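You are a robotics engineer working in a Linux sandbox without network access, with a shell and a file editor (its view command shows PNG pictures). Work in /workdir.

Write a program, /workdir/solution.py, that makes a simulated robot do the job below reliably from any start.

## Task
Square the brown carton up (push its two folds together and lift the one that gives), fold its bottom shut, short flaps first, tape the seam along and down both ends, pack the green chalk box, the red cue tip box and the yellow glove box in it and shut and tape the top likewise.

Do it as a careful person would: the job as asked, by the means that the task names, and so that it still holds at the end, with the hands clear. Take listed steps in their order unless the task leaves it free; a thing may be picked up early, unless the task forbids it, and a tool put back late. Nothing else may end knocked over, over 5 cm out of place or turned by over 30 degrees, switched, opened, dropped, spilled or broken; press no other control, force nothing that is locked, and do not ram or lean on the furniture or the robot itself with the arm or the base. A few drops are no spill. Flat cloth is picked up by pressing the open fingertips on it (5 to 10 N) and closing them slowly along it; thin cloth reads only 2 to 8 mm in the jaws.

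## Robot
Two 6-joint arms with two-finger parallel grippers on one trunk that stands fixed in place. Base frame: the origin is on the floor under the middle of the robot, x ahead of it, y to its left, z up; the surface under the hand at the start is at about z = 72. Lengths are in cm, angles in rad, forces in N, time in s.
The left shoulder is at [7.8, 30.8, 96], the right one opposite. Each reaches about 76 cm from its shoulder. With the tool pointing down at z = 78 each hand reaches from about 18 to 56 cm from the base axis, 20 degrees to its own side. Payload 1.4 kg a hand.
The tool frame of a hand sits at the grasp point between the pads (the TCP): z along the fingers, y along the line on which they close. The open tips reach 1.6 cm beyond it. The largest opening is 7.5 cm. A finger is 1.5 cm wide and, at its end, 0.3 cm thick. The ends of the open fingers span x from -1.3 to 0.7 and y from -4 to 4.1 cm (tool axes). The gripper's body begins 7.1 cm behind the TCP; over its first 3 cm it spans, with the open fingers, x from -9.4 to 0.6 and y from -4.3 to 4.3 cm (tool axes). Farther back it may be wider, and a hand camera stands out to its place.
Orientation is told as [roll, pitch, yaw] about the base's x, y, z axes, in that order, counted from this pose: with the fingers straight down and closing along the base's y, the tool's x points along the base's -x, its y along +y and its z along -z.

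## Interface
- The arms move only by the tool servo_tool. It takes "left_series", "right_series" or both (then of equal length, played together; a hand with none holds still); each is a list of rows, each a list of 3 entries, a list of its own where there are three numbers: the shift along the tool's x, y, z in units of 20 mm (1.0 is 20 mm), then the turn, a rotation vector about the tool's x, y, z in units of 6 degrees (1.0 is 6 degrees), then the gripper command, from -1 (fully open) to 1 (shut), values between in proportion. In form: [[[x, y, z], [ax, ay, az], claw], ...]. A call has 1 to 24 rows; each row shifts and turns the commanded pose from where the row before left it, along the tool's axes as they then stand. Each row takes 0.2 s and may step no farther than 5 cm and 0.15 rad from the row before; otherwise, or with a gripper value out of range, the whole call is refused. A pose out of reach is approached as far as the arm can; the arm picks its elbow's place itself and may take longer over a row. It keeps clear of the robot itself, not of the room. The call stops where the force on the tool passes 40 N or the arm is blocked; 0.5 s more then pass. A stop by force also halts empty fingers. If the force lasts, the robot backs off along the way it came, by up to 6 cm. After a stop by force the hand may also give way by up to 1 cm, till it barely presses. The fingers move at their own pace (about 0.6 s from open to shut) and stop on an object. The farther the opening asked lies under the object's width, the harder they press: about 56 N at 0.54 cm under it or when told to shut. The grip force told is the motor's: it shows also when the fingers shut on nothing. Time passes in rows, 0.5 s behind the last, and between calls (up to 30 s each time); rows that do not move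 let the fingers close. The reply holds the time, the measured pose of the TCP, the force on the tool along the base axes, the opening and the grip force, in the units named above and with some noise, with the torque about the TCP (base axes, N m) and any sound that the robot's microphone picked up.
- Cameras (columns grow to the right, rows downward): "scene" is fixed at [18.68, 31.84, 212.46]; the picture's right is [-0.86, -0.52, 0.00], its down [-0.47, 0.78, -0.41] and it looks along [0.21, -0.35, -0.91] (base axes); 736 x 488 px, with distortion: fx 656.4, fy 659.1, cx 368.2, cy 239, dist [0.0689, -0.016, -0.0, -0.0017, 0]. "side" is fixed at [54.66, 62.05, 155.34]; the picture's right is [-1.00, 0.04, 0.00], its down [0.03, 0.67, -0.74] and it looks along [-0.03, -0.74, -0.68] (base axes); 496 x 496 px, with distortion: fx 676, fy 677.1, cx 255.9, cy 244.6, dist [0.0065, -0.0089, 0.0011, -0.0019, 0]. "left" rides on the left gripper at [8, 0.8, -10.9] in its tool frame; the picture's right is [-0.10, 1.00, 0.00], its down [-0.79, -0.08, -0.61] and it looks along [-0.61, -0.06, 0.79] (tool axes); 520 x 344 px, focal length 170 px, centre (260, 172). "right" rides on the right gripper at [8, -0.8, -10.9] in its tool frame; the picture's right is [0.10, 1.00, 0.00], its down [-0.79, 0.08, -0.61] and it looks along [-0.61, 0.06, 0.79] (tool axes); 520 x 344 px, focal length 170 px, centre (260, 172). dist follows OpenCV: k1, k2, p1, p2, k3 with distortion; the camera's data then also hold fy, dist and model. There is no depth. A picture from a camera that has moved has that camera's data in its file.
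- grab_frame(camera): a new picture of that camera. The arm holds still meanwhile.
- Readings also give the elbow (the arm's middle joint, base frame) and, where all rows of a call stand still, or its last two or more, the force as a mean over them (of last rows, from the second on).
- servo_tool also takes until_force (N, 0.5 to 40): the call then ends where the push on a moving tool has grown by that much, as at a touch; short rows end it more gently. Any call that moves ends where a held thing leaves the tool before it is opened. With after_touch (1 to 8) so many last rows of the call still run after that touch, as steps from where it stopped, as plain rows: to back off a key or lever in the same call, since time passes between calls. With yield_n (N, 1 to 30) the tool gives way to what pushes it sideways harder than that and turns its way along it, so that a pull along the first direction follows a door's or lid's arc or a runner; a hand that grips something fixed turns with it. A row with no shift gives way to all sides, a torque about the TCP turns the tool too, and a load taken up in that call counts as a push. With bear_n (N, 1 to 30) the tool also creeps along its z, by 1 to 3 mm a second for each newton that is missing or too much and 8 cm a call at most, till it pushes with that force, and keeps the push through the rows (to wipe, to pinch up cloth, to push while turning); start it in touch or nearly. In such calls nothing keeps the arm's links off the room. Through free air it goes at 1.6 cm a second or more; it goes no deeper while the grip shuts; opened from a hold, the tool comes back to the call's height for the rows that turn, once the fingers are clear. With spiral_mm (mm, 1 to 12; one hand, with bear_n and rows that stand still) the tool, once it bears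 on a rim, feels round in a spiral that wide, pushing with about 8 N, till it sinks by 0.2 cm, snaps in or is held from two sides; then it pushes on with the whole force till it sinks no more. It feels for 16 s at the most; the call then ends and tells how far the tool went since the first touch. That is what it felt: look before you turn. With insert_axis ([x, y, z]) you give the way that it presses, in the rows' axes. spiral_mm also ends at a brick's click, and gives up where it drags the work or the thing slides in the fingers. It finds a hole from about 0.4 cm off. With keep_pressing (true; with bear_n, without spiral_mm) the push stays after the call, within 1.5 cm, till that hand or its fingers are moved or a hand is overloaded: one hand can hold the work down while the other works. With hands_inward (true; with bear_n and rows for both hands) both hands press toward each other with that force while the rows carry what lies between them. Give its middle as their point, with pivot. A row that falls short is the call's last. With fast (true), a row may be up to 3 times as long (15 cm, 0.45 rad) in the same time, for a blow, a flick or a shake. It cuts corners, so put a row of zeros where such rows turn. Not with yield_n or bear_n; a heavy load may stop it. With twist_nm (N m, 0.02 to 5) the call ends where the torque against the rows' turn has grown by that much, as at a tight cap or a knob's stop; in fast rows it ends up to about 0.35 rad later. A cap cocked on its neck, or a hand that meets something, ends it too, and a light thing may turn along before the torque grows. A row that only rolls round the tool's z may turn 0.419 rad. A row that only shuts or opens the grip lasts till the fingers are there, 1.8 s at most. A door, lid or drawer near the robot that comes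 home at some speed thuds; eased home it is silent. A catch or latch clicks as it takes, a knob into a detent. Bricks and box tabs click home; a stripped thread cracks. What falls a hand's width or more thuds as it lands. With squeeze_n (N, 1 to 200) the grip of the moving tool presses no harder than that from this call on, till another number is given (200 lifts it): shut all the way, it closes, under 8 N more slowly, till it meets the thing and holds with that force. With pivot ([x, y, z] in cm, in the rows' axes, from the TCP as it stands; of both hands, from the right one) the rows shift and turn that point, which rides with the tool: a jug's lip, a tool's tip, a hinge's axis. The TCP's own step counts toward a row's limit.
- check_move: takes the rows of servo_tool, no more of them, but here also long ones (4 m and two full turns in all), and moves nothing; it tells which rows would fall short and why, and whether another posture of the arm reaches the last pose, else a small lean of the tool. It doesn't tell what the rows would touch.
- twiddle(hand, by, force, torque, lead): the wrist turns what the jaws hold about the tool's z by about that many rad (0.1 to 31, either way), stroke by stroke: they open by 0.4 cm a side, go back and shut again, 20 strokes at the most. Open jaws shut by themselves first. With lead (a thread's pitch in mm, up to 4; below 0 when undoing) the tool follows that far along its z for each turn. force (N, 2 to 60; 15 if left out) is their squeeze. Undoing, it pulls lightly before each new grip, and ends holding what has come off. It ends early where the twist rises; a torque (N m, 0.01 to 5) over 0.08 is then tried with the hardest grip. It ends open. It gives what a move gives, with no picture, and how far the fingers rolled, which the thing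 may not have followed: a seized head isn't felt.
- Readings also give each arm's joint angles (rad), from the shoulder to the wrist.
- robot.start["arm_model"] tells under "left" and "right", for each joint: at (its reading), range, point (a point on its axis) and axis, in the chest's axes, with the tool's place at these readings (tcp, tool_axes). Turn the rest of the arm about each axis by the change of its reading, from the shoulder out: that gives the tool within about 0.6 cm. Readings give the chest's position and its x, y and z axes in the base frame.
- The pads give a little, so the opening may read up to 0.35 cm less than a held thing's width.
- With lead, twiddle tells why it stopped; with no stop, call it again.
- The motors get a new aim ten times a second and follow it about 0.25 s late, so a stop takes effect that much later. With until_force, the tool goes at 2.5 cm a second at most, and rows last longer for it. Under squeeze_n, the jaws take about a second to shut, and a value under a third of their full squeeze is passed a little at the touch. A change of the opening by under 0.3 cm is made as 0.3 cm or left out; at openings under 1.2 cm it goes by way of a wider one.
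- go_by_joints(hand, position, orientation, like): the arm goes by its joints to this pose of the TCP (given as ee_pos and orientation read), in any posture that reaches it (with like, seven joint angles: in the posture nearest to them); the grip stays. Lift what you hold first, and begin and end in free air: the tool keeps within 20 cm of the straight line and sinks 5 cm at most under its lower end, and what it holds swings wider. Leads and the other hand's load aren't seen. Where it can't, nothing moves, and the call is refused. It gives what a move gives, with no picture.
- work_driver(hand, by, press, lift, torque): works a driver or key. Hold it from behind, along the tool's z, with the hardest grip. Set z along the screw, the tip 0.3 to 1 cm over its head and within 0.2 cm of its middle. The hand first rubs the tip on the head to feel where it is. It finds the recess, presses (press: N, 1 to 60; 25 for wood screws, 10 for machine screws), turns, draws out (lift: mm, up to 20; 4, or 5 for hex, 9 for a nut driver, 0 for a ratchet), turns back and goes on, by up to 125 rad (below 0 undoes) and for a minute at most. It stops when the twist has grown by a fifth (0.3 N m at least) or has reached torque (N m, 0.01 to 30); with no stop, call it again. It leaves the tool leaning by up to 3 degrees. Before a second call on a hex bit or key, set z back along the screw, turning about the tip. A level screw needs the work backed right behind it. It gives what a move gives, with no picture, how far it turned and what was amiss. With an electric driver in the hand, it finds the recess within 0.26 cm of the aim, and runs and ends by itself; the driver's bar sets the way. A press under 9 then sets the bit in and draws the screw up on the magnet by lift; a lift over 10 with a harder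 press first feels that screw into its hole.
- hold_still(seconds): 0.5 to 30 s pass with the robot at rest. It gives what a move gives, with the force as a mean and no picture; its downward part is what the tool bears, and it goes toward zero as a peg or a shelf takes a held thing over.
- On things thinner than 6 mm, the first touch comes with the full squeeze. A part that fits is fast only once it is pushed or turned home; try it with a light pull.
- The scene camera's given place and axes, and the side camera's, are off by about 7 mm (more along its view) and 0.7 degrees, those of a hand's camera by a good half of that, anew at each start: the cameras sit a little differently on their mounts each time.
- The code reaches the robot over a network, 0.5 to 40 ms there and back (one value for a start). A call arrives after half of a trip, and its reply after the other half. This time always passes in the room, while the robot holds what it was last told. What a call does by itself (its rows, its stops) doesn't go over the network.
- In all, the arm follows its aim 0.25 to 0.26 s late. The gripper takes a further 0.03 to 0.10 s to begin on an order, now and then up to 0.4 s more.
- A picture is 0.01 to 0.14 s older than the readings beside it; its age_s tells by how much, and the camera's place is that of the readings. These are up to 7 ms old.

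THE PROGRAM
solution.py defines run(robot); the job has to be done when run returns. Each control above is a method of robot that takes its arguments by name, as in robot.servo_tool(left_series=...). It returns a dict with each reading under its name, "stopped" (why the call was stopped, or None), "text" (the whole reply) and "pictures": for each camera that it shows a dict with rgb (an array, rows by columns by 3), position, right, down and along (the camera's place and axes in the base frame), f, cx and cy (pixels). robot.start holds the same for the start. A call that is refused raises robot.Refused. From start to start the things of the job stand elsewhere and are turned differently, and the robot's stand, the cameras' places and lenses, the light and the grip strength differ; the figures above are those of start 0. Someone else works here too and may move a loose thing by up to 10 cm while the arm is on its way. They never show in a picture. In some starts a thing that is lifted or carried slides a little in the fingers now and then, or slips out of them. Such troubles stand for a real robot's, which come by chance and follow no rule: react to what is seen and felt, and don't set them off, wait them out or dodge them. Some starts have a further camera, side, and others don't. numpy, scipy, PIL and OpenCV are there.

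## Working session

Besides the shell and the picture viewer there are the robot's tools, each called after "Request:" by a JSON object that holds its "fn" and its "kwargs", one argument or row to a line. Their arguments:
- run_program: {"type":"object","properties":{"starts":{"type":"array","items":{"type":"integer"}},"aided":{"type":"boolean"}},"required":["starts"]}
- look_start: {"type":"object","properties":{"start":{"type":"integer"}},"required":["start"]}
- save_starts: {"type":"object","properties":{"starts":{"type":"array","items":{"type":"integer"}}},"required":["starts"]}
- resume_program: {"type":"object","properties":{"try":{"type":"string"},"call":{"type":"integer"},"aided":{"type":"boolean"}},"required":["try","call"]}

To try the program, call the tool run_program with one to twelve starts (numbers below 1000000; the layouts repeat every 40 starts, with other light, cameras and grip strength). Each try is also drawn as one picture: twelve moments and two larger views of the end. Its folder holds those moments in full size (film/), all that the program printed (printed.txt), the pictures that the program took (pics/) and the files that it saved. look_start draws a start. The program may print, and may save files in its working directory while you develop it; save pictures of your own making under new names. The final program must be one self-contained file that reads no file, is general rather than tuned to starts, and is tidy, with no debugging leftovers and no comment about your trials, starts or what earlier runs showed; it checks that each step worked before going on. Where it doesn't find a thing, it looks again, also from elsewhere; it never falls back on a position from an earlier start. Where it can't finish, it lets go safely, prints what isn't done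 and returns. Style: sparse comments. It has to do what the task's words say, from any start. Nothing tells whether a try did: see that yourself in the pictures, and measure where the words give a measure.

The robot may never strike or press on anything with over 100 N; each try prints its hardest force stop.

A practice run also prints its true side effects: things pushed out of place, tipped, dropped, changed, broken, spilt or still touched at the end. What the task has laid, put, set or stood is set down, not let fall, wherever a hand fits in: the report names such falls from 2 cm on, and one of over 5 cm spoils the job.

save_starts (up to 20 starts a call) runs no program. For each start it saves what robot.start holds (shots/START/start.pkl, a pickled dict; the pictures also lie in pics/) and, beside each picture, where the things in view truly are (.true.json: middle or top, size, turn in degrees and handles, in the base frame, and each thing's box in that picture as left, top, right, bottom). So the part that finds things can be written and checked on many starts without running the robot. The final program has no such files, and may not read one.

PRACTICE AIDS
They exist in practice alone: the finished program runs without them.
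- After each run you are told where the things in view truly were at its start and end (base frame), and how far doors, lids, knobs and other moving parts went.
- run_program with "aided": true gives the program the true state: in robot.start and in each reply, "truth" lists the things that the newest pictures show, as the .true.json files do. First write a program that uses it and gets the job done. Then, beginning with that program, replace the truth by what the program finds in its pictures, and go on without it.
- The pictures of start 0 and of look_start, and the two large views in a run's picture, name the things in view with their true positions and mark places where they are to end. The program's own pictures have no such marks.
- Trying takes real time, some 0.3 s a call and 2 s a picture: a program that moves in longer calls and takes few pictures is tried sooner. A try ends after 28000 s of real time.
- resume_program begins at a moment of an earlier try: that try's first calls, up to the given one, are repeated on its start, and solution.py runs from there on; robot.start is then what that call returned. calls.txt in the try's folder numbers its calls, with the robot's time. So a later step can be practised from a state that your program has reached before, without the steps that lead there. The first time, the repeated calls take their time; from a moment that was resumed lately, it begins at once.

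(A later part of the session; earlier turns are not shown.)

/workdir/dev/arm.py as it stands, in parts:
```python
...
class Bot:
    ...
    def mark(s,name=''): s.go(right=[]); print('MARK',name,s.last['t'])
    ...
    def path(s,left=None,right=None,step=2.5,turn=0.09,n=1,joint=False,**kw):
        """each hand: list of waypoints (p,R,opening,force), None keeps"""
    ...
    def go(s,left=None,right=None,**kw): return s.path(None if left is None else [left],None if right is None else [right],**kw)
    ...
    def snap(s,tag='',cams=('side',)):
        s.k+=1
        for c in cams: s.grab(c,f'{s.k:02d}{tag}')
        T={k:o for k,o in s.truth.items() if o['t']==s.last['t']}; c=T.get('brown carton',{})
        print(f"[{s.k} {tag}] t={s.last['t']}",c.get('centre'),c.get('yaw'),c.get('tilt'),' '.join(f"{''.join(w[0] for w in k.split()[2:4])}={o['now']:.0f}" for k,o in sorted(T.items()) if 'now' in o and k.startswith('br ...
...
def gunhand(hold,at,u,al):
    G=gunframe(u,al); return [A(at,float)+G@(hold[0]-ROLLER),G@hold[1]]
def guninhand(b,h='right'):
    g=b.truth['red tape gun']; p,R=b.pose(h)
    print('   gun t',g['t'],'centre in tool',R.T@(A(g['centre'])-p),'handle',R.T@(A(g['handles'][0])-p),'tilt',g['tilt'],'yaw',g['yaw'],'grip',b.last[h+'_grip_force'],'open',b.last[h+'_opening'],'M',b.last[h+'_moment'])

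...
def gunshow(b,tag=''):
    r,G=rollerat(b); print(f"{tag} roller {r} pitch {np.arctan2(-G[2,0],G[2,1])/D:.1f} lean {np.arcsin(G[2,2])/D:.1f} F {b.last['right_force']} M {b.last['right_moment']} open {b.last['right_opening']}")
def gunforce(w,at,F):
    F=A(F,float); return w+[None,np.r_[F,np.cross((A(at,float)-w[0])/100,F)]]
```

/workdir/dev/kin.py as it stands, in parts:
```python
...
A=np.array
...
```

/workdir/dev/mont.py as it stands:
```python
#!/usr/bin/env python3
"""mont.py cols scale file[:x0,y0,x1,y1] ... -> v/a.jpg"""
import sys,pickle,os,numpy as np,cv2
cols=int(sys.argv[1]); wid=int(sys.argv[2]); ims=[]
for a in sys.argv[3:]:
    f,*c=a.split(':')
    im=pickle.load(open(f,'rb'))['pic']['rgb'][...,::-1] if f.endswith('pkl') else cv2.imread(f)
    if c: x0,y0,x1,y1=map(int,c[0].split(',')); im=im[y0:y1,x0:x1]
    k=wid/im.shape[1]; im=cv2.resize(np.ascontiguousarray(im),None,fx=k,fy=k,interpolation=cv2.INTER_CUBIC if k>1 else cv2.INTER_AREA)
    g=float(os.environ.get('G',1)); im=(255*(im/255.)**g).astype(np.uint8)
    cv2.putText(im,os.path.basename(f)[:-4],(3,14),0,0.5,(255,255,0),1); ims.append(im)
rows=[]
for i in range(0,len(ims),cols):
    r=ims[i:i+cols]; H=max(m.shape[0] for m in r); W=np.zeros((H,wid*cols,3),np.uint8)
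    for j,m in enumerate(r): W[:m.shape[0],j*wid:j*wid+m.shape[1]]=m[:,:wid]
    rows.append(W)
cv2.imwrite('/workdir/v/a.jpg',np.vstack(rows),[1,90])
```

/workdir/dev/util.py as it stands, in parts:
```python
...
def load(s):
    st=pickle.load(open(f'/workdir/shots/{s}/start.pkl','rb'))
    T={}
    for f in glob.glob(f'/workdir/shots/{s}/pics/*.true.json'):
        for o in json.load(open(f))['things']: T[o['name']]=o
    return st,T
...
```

Request:
{"fn": "resume_program", "kwargs": {
  "try": "024_start2",
  "call": 42,
  "aided": true
}}

```text
start 2: the program ran to its end; ended at 74 s after 23 calls; force stops 0; side effects: parcel left is still touched; parcel gun is still touched; picture: runs/026_start2/film.png
truly, at the start (base frame, cm): brown carton middle [49.1, -1.1, 72.2], turned -135.0 degrees; green chalk box middle [50.1, 25.5, 73.4], turned 30.0 degrees; brown carton inside top [46.0, 2.1, 79.8], turned -135.0 degrees; red cue tip box middle [65.9, 17.1, 73.5], turned -142.0 degrees; yellow glove box middle [70.9, 5.9, 73.7], turned -83.0 degrees; brown carton back bottom flap middle [32.3, -5.4, 73.1], turned to 0.0 degrees (shut 90.0, open 0.0); brown carton left bottom flap middle [45.6, 7.4, 72.8], turned to 0.0 degrees (shut 90.0, open 0.0); brown carton right bottom flap middle [30.1, -8.1, 72.4], turned to -0.0 degrees (shut 90.0, open 0.0); brown carton front bottom flap middle [42.9, 5.2, 72.2], turned to 0.0 degrees (shut 90.0, open 0.0); brown carton back wall middle [38.5, -11.7, 73.1], turned to 178.0 degrees (shut 90.0, open 0.0); red tape gun middle [19.7, -24.6, 74.9], turned -45.0 degrees; brown carton left wall middle [51.6, 1.4, 72.8], turned to 2.0 degrees (shut 90.0, open 0.0); brown carton back top flap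 middle [44.8, -17.9, 73.1], turned to 0.0 degrees (shut 90.0, open 0.0); brown carton front top flap middle [55.4, -7.3, 72.2], turned to 0.0 degrees (shut 90.0, open 0.0); brown carton left top flap middle [57.6, -4.6, 72.8], turned to 0.0 degrees (shut 90.0, open 0.0)
truly, at the end (base frame, cm): brown carton middle [49.2, -1.1, 72.2], turned -135.0 degrees; green chalk box middle [50.1, 25.5, 73.4], turned 30.0 degrees; brown carton inside top [46.0, 2.1, 79.8], turned -135.0 degrees; red cue tip box middle [65.9, 17.1, 73.5], turned -142.0 degrees; yellow glove box middle [70.9, 5.9, 73.7], turned -83.0 degrees; brown carton left wall middle [51.6, 1.4, 72.8], turned to 2.0 degrees (shut 90.0, open 0.0); brown carton left bottom flap middle [45.6, 7.4, 72.8], turned to 0.0 degrees (shut 90.0, open 0.0); red tape gun middle [39.8, -3.1, 89.4], turned -45.0 degrees; brown carton front bottom flap middle [42.9, 5.2, 72.2], turned to 0.0 degrees (shut 90.0, open 0.0); brown carton left top flap middle [57.6, -4.6, 72.8], turned to 0.0 degrees (shut 90.0, open 0.0); brown carton front top flap middle [55.4, -7.4, 72.2], turned to 0.0 degrees (shut 90.0, open 0.0); brown carton back bottom flap middle [32.3, -5.4, 73.1], turned to 0.0 degrees (shut 90.0, open 0.0); brown carton back wall middle [38.5, -11.7, 73.1], turned to 178.0 degrees (shut 90.0, open 0.0); brown carton back top flap middle [44.8, -18.0, 73.1], turned to 0.5 degrees (shut 90.0, open 0.0); carton leaflet middle [67.8, -30.3, 85.3], turned -135.0 degrees
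truly, parts that move: brown carton back bottom flap turns from 90 (shut) to 0 (open) degrees: 0 at the start, 0 to 0 on the way, 0 at the end; brown carton left bottom flap turns from 90 (shut) to 0 (open) degrees: 0 at the start, 0 to 0 on the way, 0 at the end; brown carton right bottom flap turns from 90 (shut) to 0 (open) degrees: -0 at the start, -0 to -0 on the way, -0 at the end; brown carton front bottom flap turns from 90 (shut) to 0 (open) degrees: 0 at the start, 0 to 0 on the way, 0 at the end; brown carton back wall turns from 90 (shut) to 0 (open) degrees: 178 at the start, 178 to 178 on the way, 178 at the end; brown carton left wall turns from 90 (shut) to 0 (open) degrees: 2 at the start, 2 to 2 on the way, 2 at the end; brown carton back top flap turns from 90 (shut) to 0 (open) degrees: 0 at the start, 0 to 0.5 on the way, 0.5 at the end; brown carton front top flap turns from 90 (shut) to 0 (open) degrees: 0 at the start, 0 to 0 on the way, 0 at the end
state /workdir/state/54.5_38.83_39.81_-10.91.pkl 0.01999999999999602
hold l at [50.59  6.4  73.79] err [-0.63  0.29 -0.77] rot [ 1.7  1.3 -0.1] F [-5.2, 2.4, 11.4] open 0.0
above roller [ 48.62 -12.49  76.68] pitch 64.8 lean 0.2 F [-4.7, -1.4, 0.1] M [0.08, 0.22, -0.02] open 2.16
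[17 ] t=64.8 [49.1, -1.1, 72.2] -135.0 0 bb=0 bt=0 bw=178 fb=0 ft=-0 lb=0 lt=0 lw=2 rb=-0
   gun t 64.8 centre in tool [ 5.95 -1.11 -0.63] handle [-3.43  0.5  -0.54] tilt 89 yaw -48.0 grip 59.3 open 2.16 M [0.08, 0.22, -0.02]
touch roller [ 49.02 -12.15  75.32] pitch 64.9 lean -1.3 F [0.6, 2.7, 1.7] M [0.07, 0.2, -0.06] open 2.16
press roller [ 48.86 -12.13  75.2 ] pitch 65.1 lean -1.1 F [1.9, 2.1, 3.1] M [-0.04, 0.03, 0.03] open 2.16
[18 ] t=67.4 [49.1, -1.1, 72.2] -135.0 0 bb=0 bt=0 bw=178 fb=0 ft=0 lb=0 lt=0 lw=2
   gun t 67.4 centre in tool [ 5.97 -1.34 -0.65] handle [-3.42  0.38 -0.44] tilt 90 yaw -45.0 grip 58.8 open 2.16 M [-0.04, 0.03, 0.03]
2 roller [ 47.93 -11.12  75.29] pitch 65.0 lean -1.5 F [4.8, 0.6, -3.5] M [-0.12, 0.05, 0.1] open 2.16
[19 ] t=68.6 [49.2, -1.1, 72.2] -135.0 0 bb=0 bt=0 bw=178 fb=0 ft=0 lb=0 lt=0 lw=2
4 roller [46.43 -9.71 75.29] pitch 65.1 lean -1.7 F [4.8, 1.3, -3.0] M [-0.08, 0.02, 0.1] open 2.16
[20 ] t=69.7 [49.2, -1.1, 72.2] -135.0 0 bb=0 bt=0 bw=178 fb=0 ft=0 lb=0 lt=0 lw=2
8 roller [43.67 -6.69 75.3 ] pitch 65.3 lean -2.0 F [4.7, 1.8, -3.1] M [-0.08, 0.04, 0.12] open 2.16
[21 ] t=71.6 [49.2, -1.1, 72.2] -135.0 0 bb=0 bt=0 bw=178 fb=0 ft=0 lb=0 lt=0 lw=2
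12 roller [40.82 -3.86 75.29] pitch 65.6 lean -2.0 F [3.7, 2.0, -5.3] M [-0.05, -0.13, 0.08] open 2.16
[22 ] t=73.3 [49.2, -1.1, 72.2] -135.0 0 bb=0 bt=0 bw=178 fb=0 ft=0 lb=0 lt=0 lw=2
MARK  74.2
```

```bash
cd /workdir && R=runs/026_start2; G=0.8 python3 dev/mont.py 3 520 $R/17_side.pkl:100,0,400,300 $R/20_side.pkl:100,0,400,300 $R/22_side.pkl:100,0,400,300 $R/22_scene.pkl:230,80,560,340 $R/17_left.pkl $R/22_left.pkl
```

```text
(no output)
```

View /workdir/v/a.jpg

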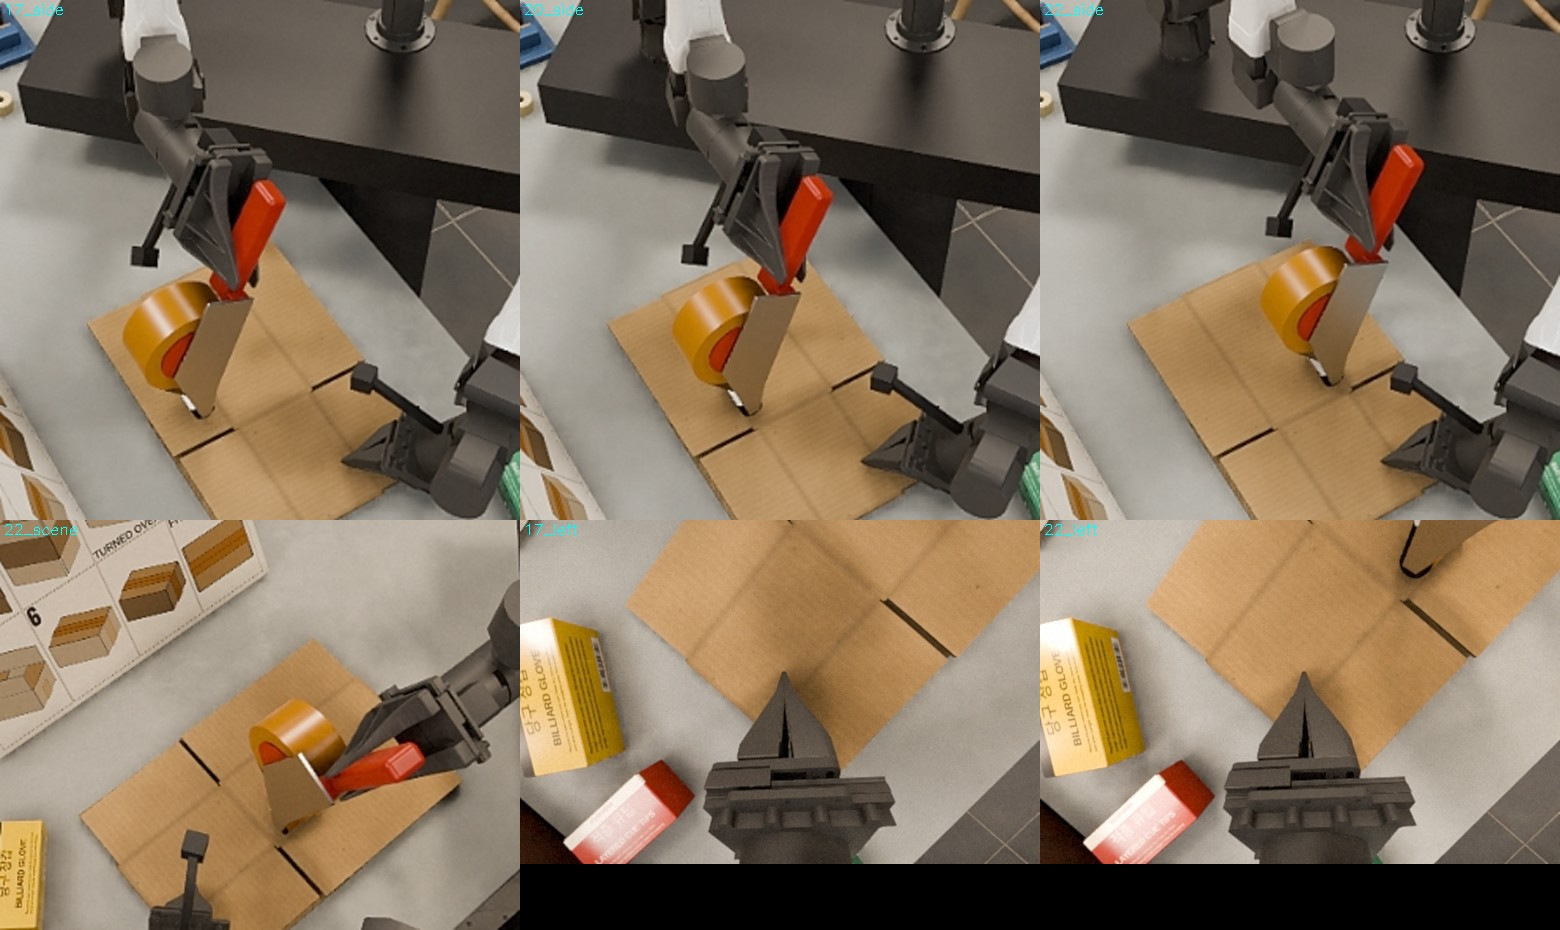

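```bash
cd /workdir && R=runs/026_start2; G=0.7 python3 dev/mont.py 3 520 $R/22_left.pkl:340,0,460,90 $R/20_side.pkl:190,190,270,260 $R/22_side.pkl:230,170,310,240; cat $R/calls.txt | tail -24
```

```text
42 54.5 s servo_tool
43 59.2 s servo_tool
44 60.9 s servo_tool
45 62.9 s servo_tool
46 64.8 s servo_tool
47 64.8 s grab_frame
48 64.9 s grab_frame
49 64.9 s grab_frame
50 66.2 s servo_tool
51 67.4 s servo_tool
52 67.4 s grab_frame
53 68.6 s servo_tool
54 68.6 s grab_frame
55 69.7 s servo_tool
56 69.8 s grab_frame
57 69.8 s grab_frame
58 69.8 s grab_frame
59 71.6 s servo_tool
60 71.6 s grab_frame
61 73.3 s servo_tool
62 73.3 s grab_frame
63 73.4 s grab_frame
64 73.4 s grab_frame
65 74.2 s servo_tool
```

View /workdir/v/a.jpg

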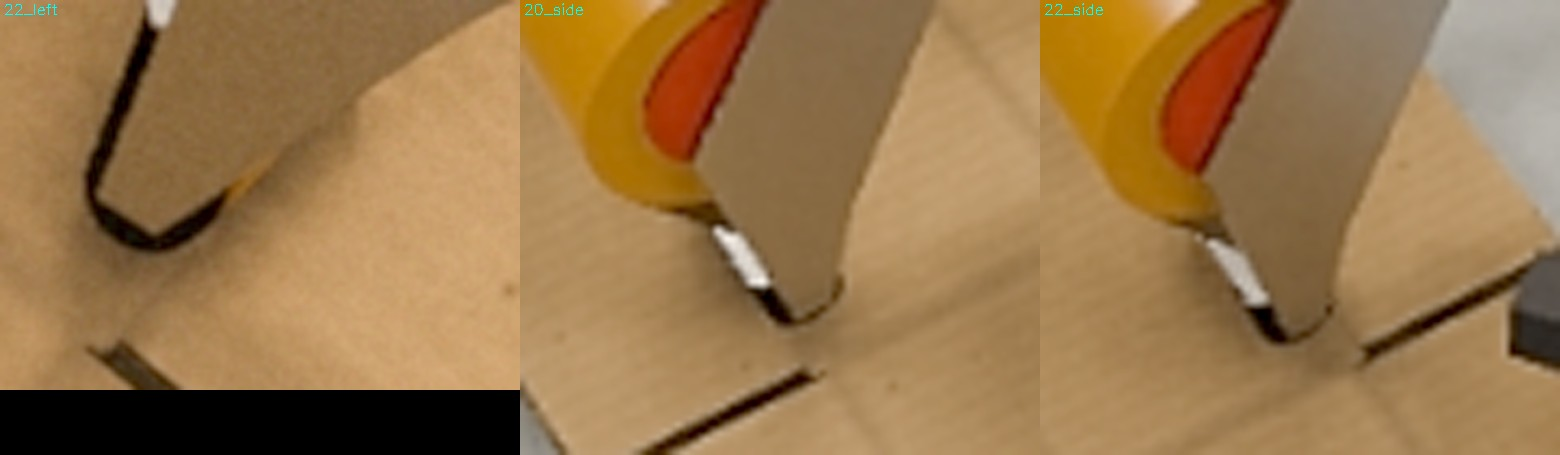

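```bash
cd /workdir && cat > solution.py <<'E'
import sys,os,time
sys.path.insert(0,'/workdir/dev')
from arm import *
def run(robot):
    b=Bot(robot); hold=b.hold
    e=A([-.707,-.707,0]); t=np.cross(Z,e); c=A([49.1,-1.1,75.2]); u=-t; P=c+8.5*e+8*t
    def gun(at,al,F=(0,0,0),**kw): b.go(right=gunforce(gunhand(hold,at,u,al),at,F),**kw)
    cams=('side','scene','left')
    gun(P,65,-12*Z,step=.5); gun(P,65,-12*Z,n=4); gunshow(b,'press');  b.snap(); guninhand(b)
    for k in (2,4,8,12):
        gun(P+u*k,65,-12*Z,step=.7); gunshow(b,k); b.snap(cams=cams if k in(4,12) else ('side',))
    b.mark()
E
```

```text
(no output)
```

Request:
{"fn": "resume_program", "kwargs": {
  "try": "026_start2",
  "call": 51,
  "aided": true
}}

```text
start 2: the program ran to its end; ended at 77 s after 16 calls; force stops 0; side effects: parcel left is still touched; parcel gun is still touched; picture: runs/027_start2/film.png
truly, at the start (base frame, cm): brown carton middle [49.1, -1.1, 72.2], turned -135.0 degrees; green chalk box middle [50.1, 25.5, 73.4], turned 30.0 degrees; brown carton inside top [46.0, 2.1, 79.8], turned -135.0 degrees; red cue tip box middle [65.9, 17.1, 73.5], turned -142.0 degrees; yellow glove box middle [70.9, 5.9, 73.7], turned -83.0 degrees; brown carton back bottom flap middle [32.3, -5.4, 73.1], turned to 0.0 degrees (shut 90.0, open 0.0); brown carton left bottom flap middle [45.6, 7.4, 72.8], turned to 0.0 degrees (shut 90.0, open 0.0); brown carton right bottom flap middle [30.1, -8.1, 72.4], turned to -0.0 degrees (shut 90.0, open 0.0); brown carton front bottom flap middle [42.9, 5.2, 72.2], turned to 0.0 degrees (shut 90.0, open 0.0); brown carton back wall middle [38.5, -11.7, 73.1], turned to 178.0 degrees (shut 90.0, open 0.0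); red tape gun middle [19.7, -24.6, 74.9], turned -45.0 degrees; brown carton left wall middle [51.6, 1.4, 72.8], turned to 2.0 degrees (shut 90.0, open 0.0); brown carton back top flap middle [44.8, -17.9, 73.1], turned to 0.0 degrees (shut 90.0, open 0.0); brown carton front top flap middle [55.4, -7.3, 72.2], turned to 0.0 degrees (shut 90.0, open 0.0); brown carton left top flap middle [57.6, -4.6, 72.8], turned to 0.0 degrees (shut 90.0, open 0.0)
truly, at the end (base frame, cm): brown carton middle [49.2, -1.1, 72.2], turned -135.0 degrees; green chalk box middle [50.1, 25.5, 73.4], turned 30.0 degrees; brown carton inside top [46.0, 2.1, 79.8], turned -135.0 degrees; red cue tip box middle [65.9, 17.1, 73.5], turned -142.0 degrees; yellow glove box middle [70.9, 5.9, 73.7], turned -83.0 degrees; brown carton left wall middle [51.6, 1.4, 72.8], turned to 2.0 degrees (shut 90.0, open 0.0); brown carton left bottom flap middle [45.6, 7.4, 72.8], turned to 0.0 degrees (shut 90.0, open 0.0); red tape gun middle [39.5, -3.7, 89.4], turned -49.0 degrees; brown carton front bottom flap middle [42.9, 5.2, 72.2], turned to 0.0 degrees (shut 90.0, open 0.0); brown carton left top flap middle [57.6, -4.6, 72.8], turned to 0.0 degrees (shut 90.0, open 0.0); brown carton front top flap middle [55.4, -7.4, 72.2], turned to 0.0 degrees (shut 90.0, open 0.0); brown carton back bottom flap middle [32.3, -5.4, 73.1], turned to 0.0 degrees (shut 90.0, open 0.0); brown carton back wall middle [38.5, -11.7, 73.1], turned to 178.0 degrees (shut 90.0, open 0.0); brown carton back top flap middle [44.8, -18.0, 73.1], turned to 0.5 degrees (shut 90.0, open 0.0); carton leaflet middle [67.8, -30.3, 85.3], turned -135.0 degrees
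truly, parts that move: brown carton back bottom flap turns from 90 (shut) to 0 (open) degrees: 0 at the start, 0 to 0 on the way, 0 at the end; brown carton left bottom flap turns from 90 (shut) to 0 (open) degrees: 0 at the start, 0 to 0 on the way, 0 at the end; brown carton right bottom flap turns from 90 (shut) to 0 (open) degrees: -0 at the start, -0 to -0 on the way, -0 at the end; brown carton front bottom flap turns from 90 (shut) to 0 (open) degrees: 0 at the start, 0 to 0 on the way, 0 at the end; brown carton back wall turns from 90 (shut) to 0 (open) degrees: 178 at the start, 178 to 178 on the way, 178 at the end; brown carton left wall turns from 90 (shut) to 0 (open) degrees: 2 at the start, 2 to 2 on the way, 2 at the end; brown carton back top flap turns from 90 (shut) to 0 (open) degrees: 0 at the start, 0 to 0.5 on the way, 0.5 at the end; brown carton front top flap turns from 90 (shut) to 0 (open) degrees: 0 at the start, 0 to 0 on the way, 0 at the end
state /workdir/state/67.4_51.43_45.84_-7.78.pkl 0.030000000000001137
press roller [ 48.07 -12.42  74.86] pitch 66.0 lean 0.6 F [2.5, 1.8, 2.6] M [-0.12, -0.58, 0.03] open 2.16
[18 ] t=70.5 [49.2, -1.1, 72.2] -135.0 0 bb=0 bt=0 bw=178 fb=0 ft=0 lb=0 lt=0 lw=2 rb=-0
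   gun t 70.5 centre in tool [ 5.68 -1.48 -0.61] handle [-3.66  0.31 -0.41] tilt 89 yaw -47.0 grip 59.2 open 2.16 M [-0.12, -0.58, 0.03]
2 roller [ 47.04 -11.77  74.99] pitch 66.1 lean 0.2 F [4.6, 0.0, 2.5] M [-0.19, -0.47, 0.15] open 2.16
[19 ] t=71.6 [49.2, -1.1, 72.2] -135.0 0 bb=0 bt=0 bw=178 fb=0 ft=0 lb=0 lt=0 lw=2 rb=-0
4 roller [ 45.64 -10.35  74.99] pitch 66.0 lean 0.3 F [4.3, 0.3, 1.2] M [-0.2, -0.49, 0.05] open 2.16
[20 ] t=72.8 [49.2, -1.1, 72.2] -135.0 0 bb=0 bt=0 bw=178 fb=0 ft=0 lb=0 lt=0 lw=2 rb=-0
8 roller [42.82 -7.53 75.  ] pitch 66.0 lean 0.2 F [4.0, 0.4, 3.4] M [-0.24, -0.39, 0.1] open 2.16
[21 ] t=74.7 [49.2, -1.1, 72.2] -135.0 0 bb=0 bt=0 bw=178 fb=0 ft=0 lb=0 lt=0 lw=2
12 roller [39.9  -4.62 75.01] pitch 66.1 lean 0.1 F [2.9, 0.3, 4.8] M [-0.21, -0.53, 0.09] open 2.16
[22 ] t=76.4 [49.2, -1.1, 72.2] -135.0 0 bb=0 bt=0 bw=178 fb=0 ft=0 lb=0 lt=0 lw=2
MARK  77.2
```

```bash
cd /workdir && R=runs/027_start2; G=0.8 python3 dev/mont.py 3 520 $R/18_side.pkl:100,50,400,300 $R/20_side.pkl:100,50,400,300 $R/22_side.pkl:100,50,400,300 $R/22_scene.pkl:230,80,560,340 $R/20_left.pkl $R/22_left.pkl
```

```text
(no output)
```

View /workdir/v/a.jpg

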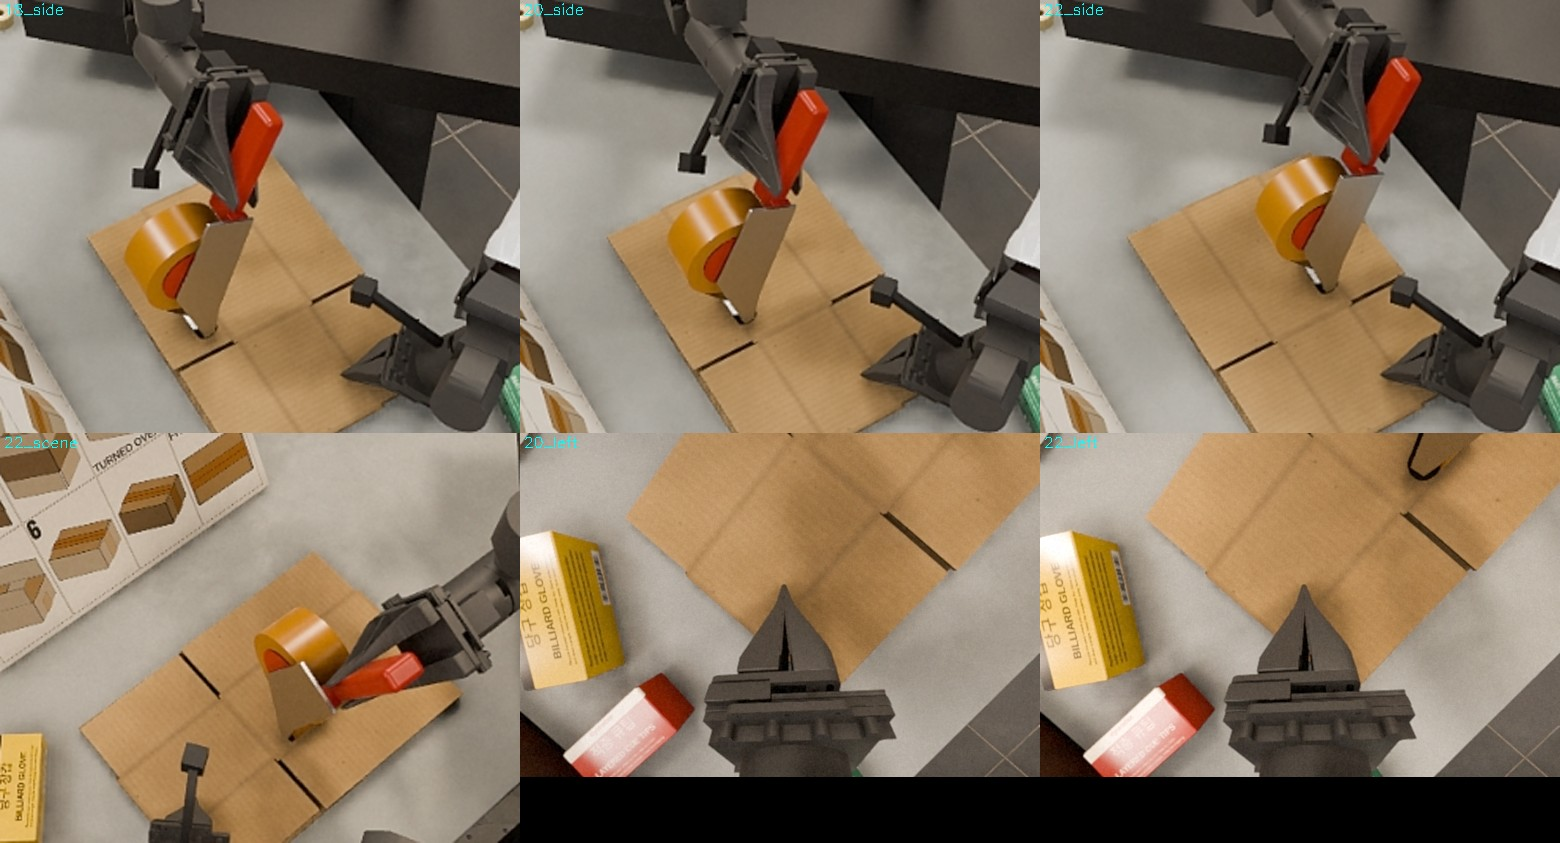

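```bash
cd /workdir && cat > solution.py <<'E'
import sys,os,time
sys.path.insert(0,'/workdir/dev')
from arm import *
def run(robot):
    b=Bot(robot); hold=b.hold
    e=A([-.707,-.707,0]); t=np.cross(Z,e); c=A([49.1,-1.1,75.0]); u=-t; P=c+8.5*e+8*t
    def gun(at,al,F=(0,0,0),**kw): b.go(right=gunforce(gunhand(hold,at,u,al),at,F),**kw)
    cams=('side','scene','left')
    for al in range(70,141,10): gun(P,al,-8*Z,step=2)
    gunshow(b,'press');  b.snap(cams=cams); guninhand(b)
    gun(P,147,-8*Z,step=2); gunshow(b,'press');  b.snap()
    gun(P,138,-8*Z,step=2)
    for k,al in ((2,130),(4,120),(8,100),(12,80)):
        gun(P+u*k,al,-8*Z,step=1); gunshow(b,k); b.snap(cams=cams if k in(4,12) else ('side',))
    b.mark()
E
```

```text
(no output)
```

Request:
{"fn": "resume_program", "kwargs": {
  "try": "026_start2",
  "call": 51,
  "aided": true
}}

```text
start 2: the program ran to its end; ended at 87 s after 27 calls; force stops 0; side effects: parcel left is still touched; parcel gun is still touched; picture: runs/028_start2/film.png
truly, at the start (base frame, cm): brown carton middle [49.1, -1.1, 72.2], turned -135.0 degrees; green chalk box middle [50.1, 25.5, 73.4], turned 30.0 degrees; brown carton inside top [46.0, 2.1, 79.8], turned -135.0 degrees; red cue tip box middle [65.9, 17.1, 73.5], turned -142.0 degrees; yellow glove box middle [70.9, 5.9, 73.7], turned -83.0 degrees; brown carton back bottom flap middle [32.3, -5.4, 73.1], turned to 0.0 degrees (shut 90.0, open 0.0); brown carton left bottom flap middle [45.6, 7.4, 72.8], turned to 0.0 degrees (shut 90.0, open 0.0); brown carton right bottom flap middle [30.1, -8.1, 72.4], turned to -0.0 degrees (shut 90.0, open 0.0); brown carton front bottom flap middle [42.9, 5.2, 72.2], turned to 0.0 degrees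 (shut 90.0, open 0.0); brown carton back wall middle [38.5, -11.7, 73.1], turned to 178.0 degrees (shut 90.0, open 0.0); red tape gun middle [19.7, -24.6, 74.9], turned -45.0 degrees; brown carton left wall middle [51.6, 1.4, 72.8], turned to 2.0 degrees (shut 90.0, open 0.0); brown carton back top flap middle [44.8, -17.9, 73.1], turned to 0.0 degrees (shut 90.0, open 0.0); brown carton front top flap middle [55.4, -7.3, 72.2], turned to 0.0 degrees (shut 90.0, open 0.0); brown carton left top flap middle [57.6, -4.6, 72.8], turned to 0.0 degrees (shut 90.0, open 0.0)
truly, at the end (base frame, cm): brown carton middle [49.2, -1.1, 72.2], turned -135.0 degrees; green chalk box middle [50.1, 25.5, 73.4], turned 30.0 degrees; brown carton inside top [46.0, 2.1, 79.8], turned -135.0 degrees; red cue tip box middle [65.9, 17.1, 73.5], turned -142.0 degrees; yellow glove box middle [70.9, 5.9, 73.7], turned -83.0 degrees; brown carton left wall middle [51.6, 1.4, 72.8], turned to 2.0 degrees (shut 90.0, open 0.0); brown carton left bottom flap middle [45.6, 7.4, 72.8], turned to 0.0 degrees (shut 90.0, open 0.0); red tape gun middle [42.4, -6.2, 89.3], turned -50.0 degrees; brown carton front bottom flap middle [42.9, 5.2, 72.2], turned to 0.0 degrees (shut 90.0, open 0.0); brown carton left top flap middle [57.6, -4.6, 72.8], turned to 0.0 degrees (shut 90.0, open 0.0); brown carton front top flap middle [55.4, -7.4, 72.2], turned to 0.0 degrees (shut 90.0, open 0.0); brown carton back wall middle [38.5, -11.7, 73.1], turned to 178.0 degrees (shut 90.0, open 0.0); brown carton back bottom flap middle [32.3, -5.4, 73.1], turned to 0.0 degrees (shut 90.0, open 0.0); brown carton back top flap middle [44.8, -18.0, 73.1], turned to 0.5 degrees (shut 90.0, open 0.0); carton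 leaflet middle [69.1, -31.0, 85.3], turned -133.0 degrees
truly, parts that move: brown carton back bottom flap turns from 90 (shut) to 0 (open) degrees: 0 at the start, 0 to 0 on the way, 0 at the end; brown carton left bottom flap turns from 90 (shut) to 0 (open) degrees: 0 at the start, 0 to 0 on the way, 0 at the end; brown carton right bottom flap turns from 90 (shut) to 0 (open) degrees: -0 at the start, -0 to -0 on the way, -0 at the end; brown carton front bottom flap turns from 90 (shut) to 0 (open) degrees: 0 at the start, 0 to 0 on the way, 0 at the end; brown carton back wall turns from 90 (shut) to 0 (open) degrees: 178 at the start, 178 to 178 on the way, 178 at the end; brown carton left wall turns from 90 (shut) to 0 (open) degrees: 2 at the start, 2 to 2 on the way, 2 at the end; brown carton back top flap turns from 90 (shut) to 0 (open) degrees: 0 at the start, 0 to 0.5 on the way, 0.5 at the end; brown carton front top flap turns from 90 (shut) to 0 (open) degrees: 0 at the start, 0 to 0 on the way, 0 at the end
state /workdir/state/67.4_51.43_45.84_-7.78.pkl 0.030000000000001137
press roller [ 49.97 -13.49  74.7 ] pitch 134.3 lean -1.6 F [-6.0, 2.4, 7.8] M [0.23, 0.7, -0.14] open 2.16
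[18 ] t=75.2 [49.2, -1.1, 72.2] -135.0 0 bb=0 bt=0 bw=178 fb=0 ft=0 lb=0 lt=0 lw=2
   gun t 75.2 centre in tool [ 6.11 -1.76 -0.71] handle [-3.26 -0.33 -0.54] tilt 90 yaw 135.0 grip 58.5 open 2.16 M [0.23, 0.7, -0.14]
press roller [ 51.05 -13.68  74.78] pitch 134.5 lean -4.7 F [-9.6, 3.0, 11.0] M [-0.39, 0.59, -0.29] open 2.16
[19 ] t=76.4 [49.2, -1.1, 72.2] -135.0 0 bb=0 bt=0 bw=178 fb=0 ft=0 lb=0 lt=0 lw=2
2 roller [ 48.29 -11.67  74.83] pitch 128.7 lean -0.7 F [6.6, -2.3, -1.2] M [0.82, 0.87, 0.07] open 2.16
[20 ] t=78.9 [49.2, -1.1, 72.2] -135.0 0 bb=0 bt=0 bw=178 fb=0 ft=0 lb=0 lt=0 lw=2
4 roller [ 47.19 -10.58  74.9 ] pitch 117.6 lean -1.0 F [5.3, -2.4, 0.2] M [0.63, 0.69, 0.1] open 2.16
[21 ] t=80.7 [49.2, -1.1, 72.2] -135.0 0 bb=0 bt=0 bw=178 fb=0 ft=0 lb=0 lt=0 lw=2
8 roller [44.04 -7.56 75.05] pitch 98.2 lean -0.9 F [4.3, -0.5, -0.4] M [0.44, 0.32, 0.08] open 2.16
[22 ] t=83.5 [49.2, -1.1, 72.2] -135.0 0 bb=0 bt=0 bw=178 fb=0 ft=0 lb=0 lt=0 lw=2
12 roller [40.73 -4.69 75.17] pitch 78.9 lean -0.4 F [5.3, 2.3, -2.1] M [0.27, -0.11, 0.09] open 2.16
[23 ] t=86.3 [49.2, -1.1, 72.2] -135.0 0 bb=0 bt=0 bw=178 fb=0 ft=0 lb=0 lt=0 lw=2
MARK  87.2
```

```bash
cd /workdir && R=runs/028_start2; G=0.8 python3 dev/mont.py 3 520 $R/18_side.pkl:50,50,350,300 $R/19_side.pkl:50,50,350,300  $R/21_side.pkl:100,50,400,300 $R/23_side.pkl:100,50,400,300 $R/23_scene.pkl:230,80,560,340 $R/23_left.pkl
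```

```text
(no output)
```

View /workdir/v/a.jpg

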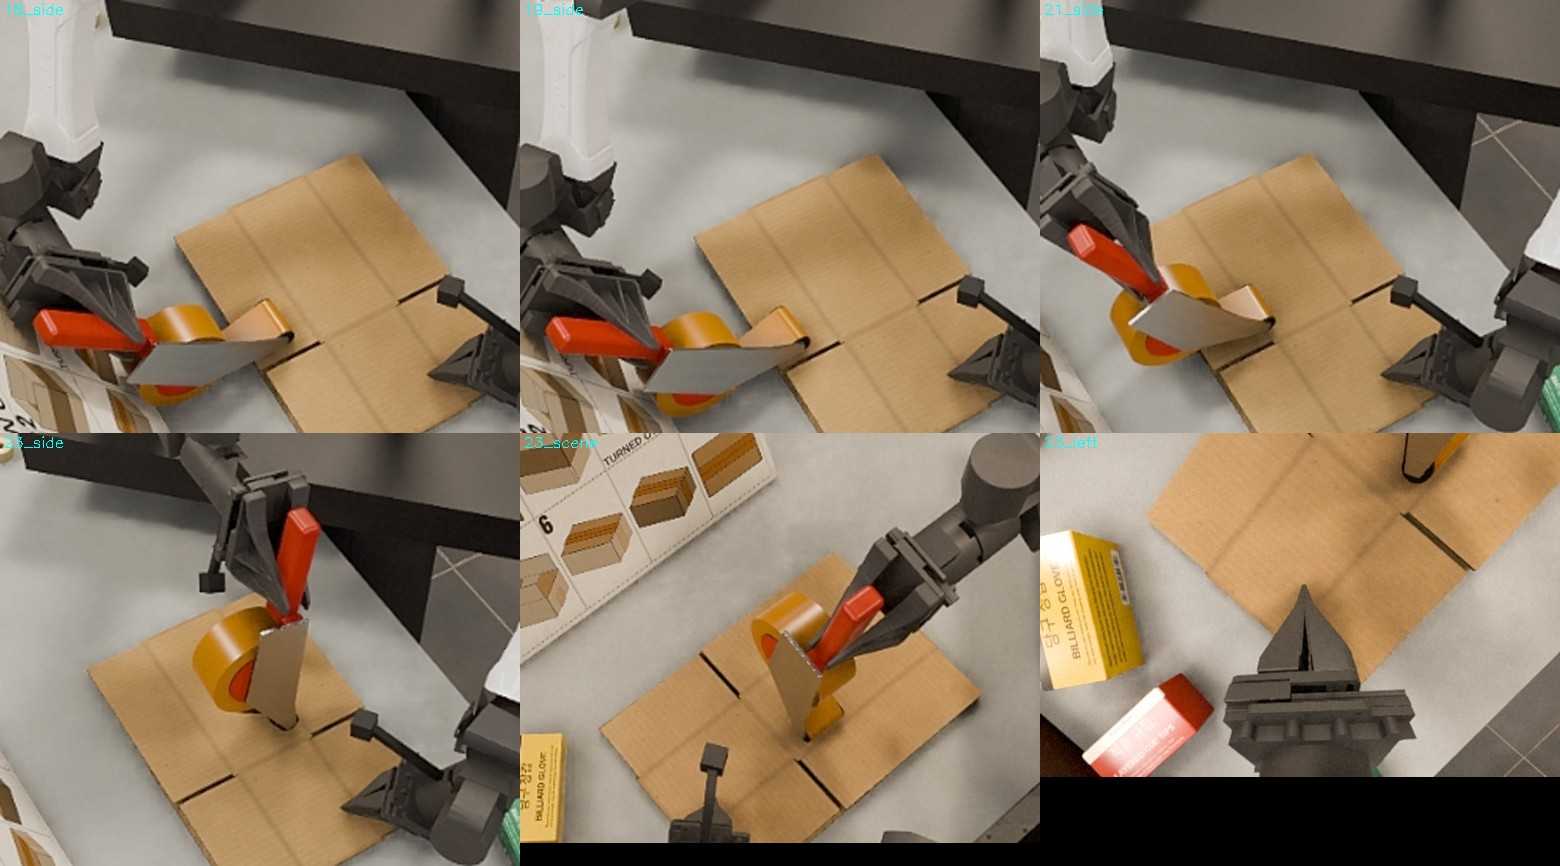

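```bash
cd /workdir && cat > solution.py <<'E'
import sys,os,time
sys.path.insert(0,'/workdir/dev')
from arm import *
def run(robot):
    b=Bot(robot); b.load['right']=(4.6,A([6.5,-1.4,0])); hold=b.hold
    e=A([-.707,-.707,0]); t=np.cross(Z,e); c=A([49.1,-1.1,74.7]); u=-t; P=c-3.5*e+3*t
    def gun(at,al,F=(0,0,0),**kw): b.go(right=gunforce(gunhand(hold,at,u,al),at,F),**kw)
    cams=('side','scene')
    gun(P+2*Z,45,step=1.5); gunshow(b,'above')
    gun(P,45,step=.5); gunshow(b,'touch')
    gun(P,45,-10*Z,step=.5); gunshow(b,'press');  b.snap(); guninhand(b)
    for k in (3,6,9,13):
        gun(P+u*k,45,-10*Z,step=.7); gunshow(b,k); b.snap(cams=cams if k in(6,13) else ('side',))
    b.mark()
E
```

```text
(no output)
```

Request:
{"fn": "resume_program", "kwargs": {
  "try": "024_start2",
  "call": 42,
  "aided": true
}}

```text
start 2: the program ran to its end; ended at 69 s after 15 calls; force stops 0; side effects: parcel gun is still touched; picture: runs/029_start2/film.png
truly, at the start (base frame, cm): brown carton middle [49.1, -1.1, 72.2], turned -135.0 degrees; green chalk box middle [50.1, 25.5, 73.4], turned 30.0 degrees; brown carton inside top [46.0, 2.1, 79.8], turned -135.0 degrees; red cue tip box middle [65.9, 17.1, 73.5], turned -142.0 degrees; yellow glove box middle [70.9, 5.9, 73.7], turned -83.0 degrees; brown carton back bottom flap middle [32.3, -5.4, 73.1], turned to 0.0 degrees (shut 90.0, open 0.0); brown carton left bottom flap middle [45.6, 7.4, 72.8], turned to 0.0 degrees (shut 90.0, open 0.0); brown carton right bottom flap middle [30.1, -8.1, 72.4], turned to -0.0 degrees (shut 90.0, open 0.0); brown carton front bottom flap middle [42.9, 5.2, 72.2], turned to 0.0 degrees (shut 90.0, open 0.0); brown carton back wall middle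 [38.5, -11.7, 73.1], turned to 178.0 degrees (shut 90.0, open 0.0); red tape gun middle [19.7, -24.6, 74.9], turned -45.0 degrees; brown carton left wall middle [51.6, 1.4, 72.8], turned to 2.0 degrees (shut 90.0, open 0.0); brown carton back top flap middle [44.8, -17.9, 73.1], turned to 0.0 degrees (shut 90.0, open 0.0); brown carton front top flap middle [55.4, -7.3, 72.2], turned to 0.0 degrees (shut 90.0, open 0.0); brown carton left top flap middle [57.6, -4.6, 72.8], turned to 0.0 degrees (shut 90.0, open 0.0)
truly, at the end (base frame, cm): brown carton middle [49.1, -1.1, 72.2], turned -135.0 degrees; green chalk box middle [50.1, 25.5, 73.4], turned 30.0 degrees; brown carton inside top [46.0, 2.1, 79.8], turned -135.0 degrees; red cue tip box middle [65.9, 17.1, 73.5], turned -142.0 degrees; yellow glove box middle [70.9, 5.9, 73.7], turned -83.0 degrees; red tape gun middle [40.5, 12.8, 87.6], turned -48.0 degrees; brown carton left bottom flap middle [45.6, 7.4, 72.8], turned to 0.4 degrees (shut 90.0, open 0.0); brown carton front bottom flap middle [42.9, 5.2, 72.2], turned to -0.0 degrees (shut 90.0, open 0.0); brown carton left wall middle [51.6, 1.4, 72.8], turned to 2.0 degrees (shut 90.0, open 0.0); brown carton back bottom flap middle [32.3, -5.4, 73.1], turned to 0.0 degrees (shut 90.0, open 0.0); brown carton right bottom flap middle [30.1, -8.1, 72.4], turned to -0.0 degrees (shut 90.0, open 0.0); brown carton back wall middle [38.5, -11.7, 73.1], turned to 178.0 degrees (shut 90.0, open 0.0); brown carton left top flap middle [57.6, -4.6, 72.8], turned to 0.0 degrees (shut 90.0, open 0.0); brown carton front top flap middle [55.4, -7.3, 72.2], turned to 0.0 degrees (shut 90.0, open 0.0); brown carton back top flap middle [44.8, -17.9, 73.1],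 turned to 0.0 degrees (shut 90.0, open 0.0)
truly, parts that move: brown carton back bottom flap turns from 90 (shut) to 0 (open) degrees: 0 at the start, 0 to 0 on the way, 0 at the end; brown carton left bottom flap turns from 90 (shut) to 0 (open) degrees: 0 at the start, 0 to 0.4 on the way, 0.4 at the end; brown carton right bottom flap turns from 90 (shut) to 0 (open) degrees: -0 at the start, -0 to -0 on the way, -0 at the end; brown carton front bottom flap turns from 90 (shut) to 0 (open) degrees: 0 at the start, 0 to 0 on the way, -0 at the end; brown carton back wall turns from 90 (shut) to 0 (open) degrees: 178 at the start, 178 to 178 on the way, 178 at the end; brown carton left wall turns from 90 (shut) to 0 (open) degrees: 2 at the start, 2 to 2 on the way, 2 at the end; brown carton back top flap turns from 90 (shut) to 0 (open) degrees: 0 at the start, 0 to 0 on the way, 0 at the end; brown carton front top flap turns from 90 (shut) to 0 (open) degrees: 0 at the start, 0 to 0 on the way, 0 at the end
state /workdir/state/54.5_38.83_39.81_-10.91.pkl 0.01999999999999602
above roller [53.99 -0.13 77.53] pitch 45.7 lean -1.5 F [-4.7, -6.7, -0.1] M [0.31, 0.05, 0.04] open 2.16
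touch roller [53.91 -0.31 75.37] pitch 45.7 lean -1.1 F [-3.6, -5.5, 0.5] M [0.1, 0.2, 0.04] open 2.16
press roller [53.59 -0.15 74.88] pitch 46.7 lean -0.8 F [-2.2, -2.9, 8.9] M [-0.79, -0.32, -0.04] open 2.16
[17 ] t=61.3 [49.1, -1.1, 72.2] -135.0 0 bb=0 bt=0 bw=178 fb=0 ft=0 lb=0 lt=0 lw=2 rb=-0
   gun t 61.3 centre in tool [ 5.93 -1.3  -0.76] handle [-3.36  0.54 -0.55] tilt 90 yaw -46.0 grip 59.7 open 2.16 M [-0.79, -0.32, -0.04]
3 roller [51.72  1.63 74.8 ] pitch 46.7 lean -1.0 F [-2.4, -4.9, 8.3] M [-0.65, -0.5, 0.09] open 2.16
[18 ] t=62.9 [49.1, -1.1, 72.2] -135.0 0 bb=0 bt=0 bw=178 fb=0 ft=0 lb=0 lt=0 lw=2 rb=-0
6 roller [49.55  3.38 74.76] pitch 46.1 lean 0.1 F [-0.4, -4.9, 8.1] M [-0.77, -0.52, 0.16] open 2.16
[19 ] t=64.4 [49.1, -1.1, 72.2] -135.0 0 bb=0 bt=0 bw=178 fb=0 ft=0 lb=0 lt=0 lw=2 rb=-0
9 roller [47.33  5.4  74.76] pitch 45.9 lean 0.4 F [-0.5, -5.2, 8.7] M [-0.76, -0.63, 0.13] open 2.16
[20 ] t=66.0 [49.1, -1.1, 72.2] -135.0 0 bb=0 bt=0 bw=178 fb=0 ft=0 lb=0 lt=0 lw=2 rb=-0
13 roller [44.55  8.25 74.74] pitch 45.8 lean 0.3 F [-1.1, -5.2, 8.2] M [-0.66, -0.55, 0.07] open 2.16
[21 ] t=67.8 [49.1, -1.1, 72.2] -135.0 0 bb=0 bt=0 bw=178 fb=-0 ft=0 lb=0 lt=0 lw=2 rb=-0
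MARK  68.6
```

```bash
cd /workdir && R=runs/029_start2; G=0.8 python3 dev/mont.py 3 520 $R/17_side.pkl:100,100,400,350 $R/19_side.pkl:100,100,400,350  $R/21_side.pkl:100,100,400,350 $R/19_scene.pkl:230,80,560,340 $R/21_scene.pkl:230,80,560,340 
```

```text
(no output)
```

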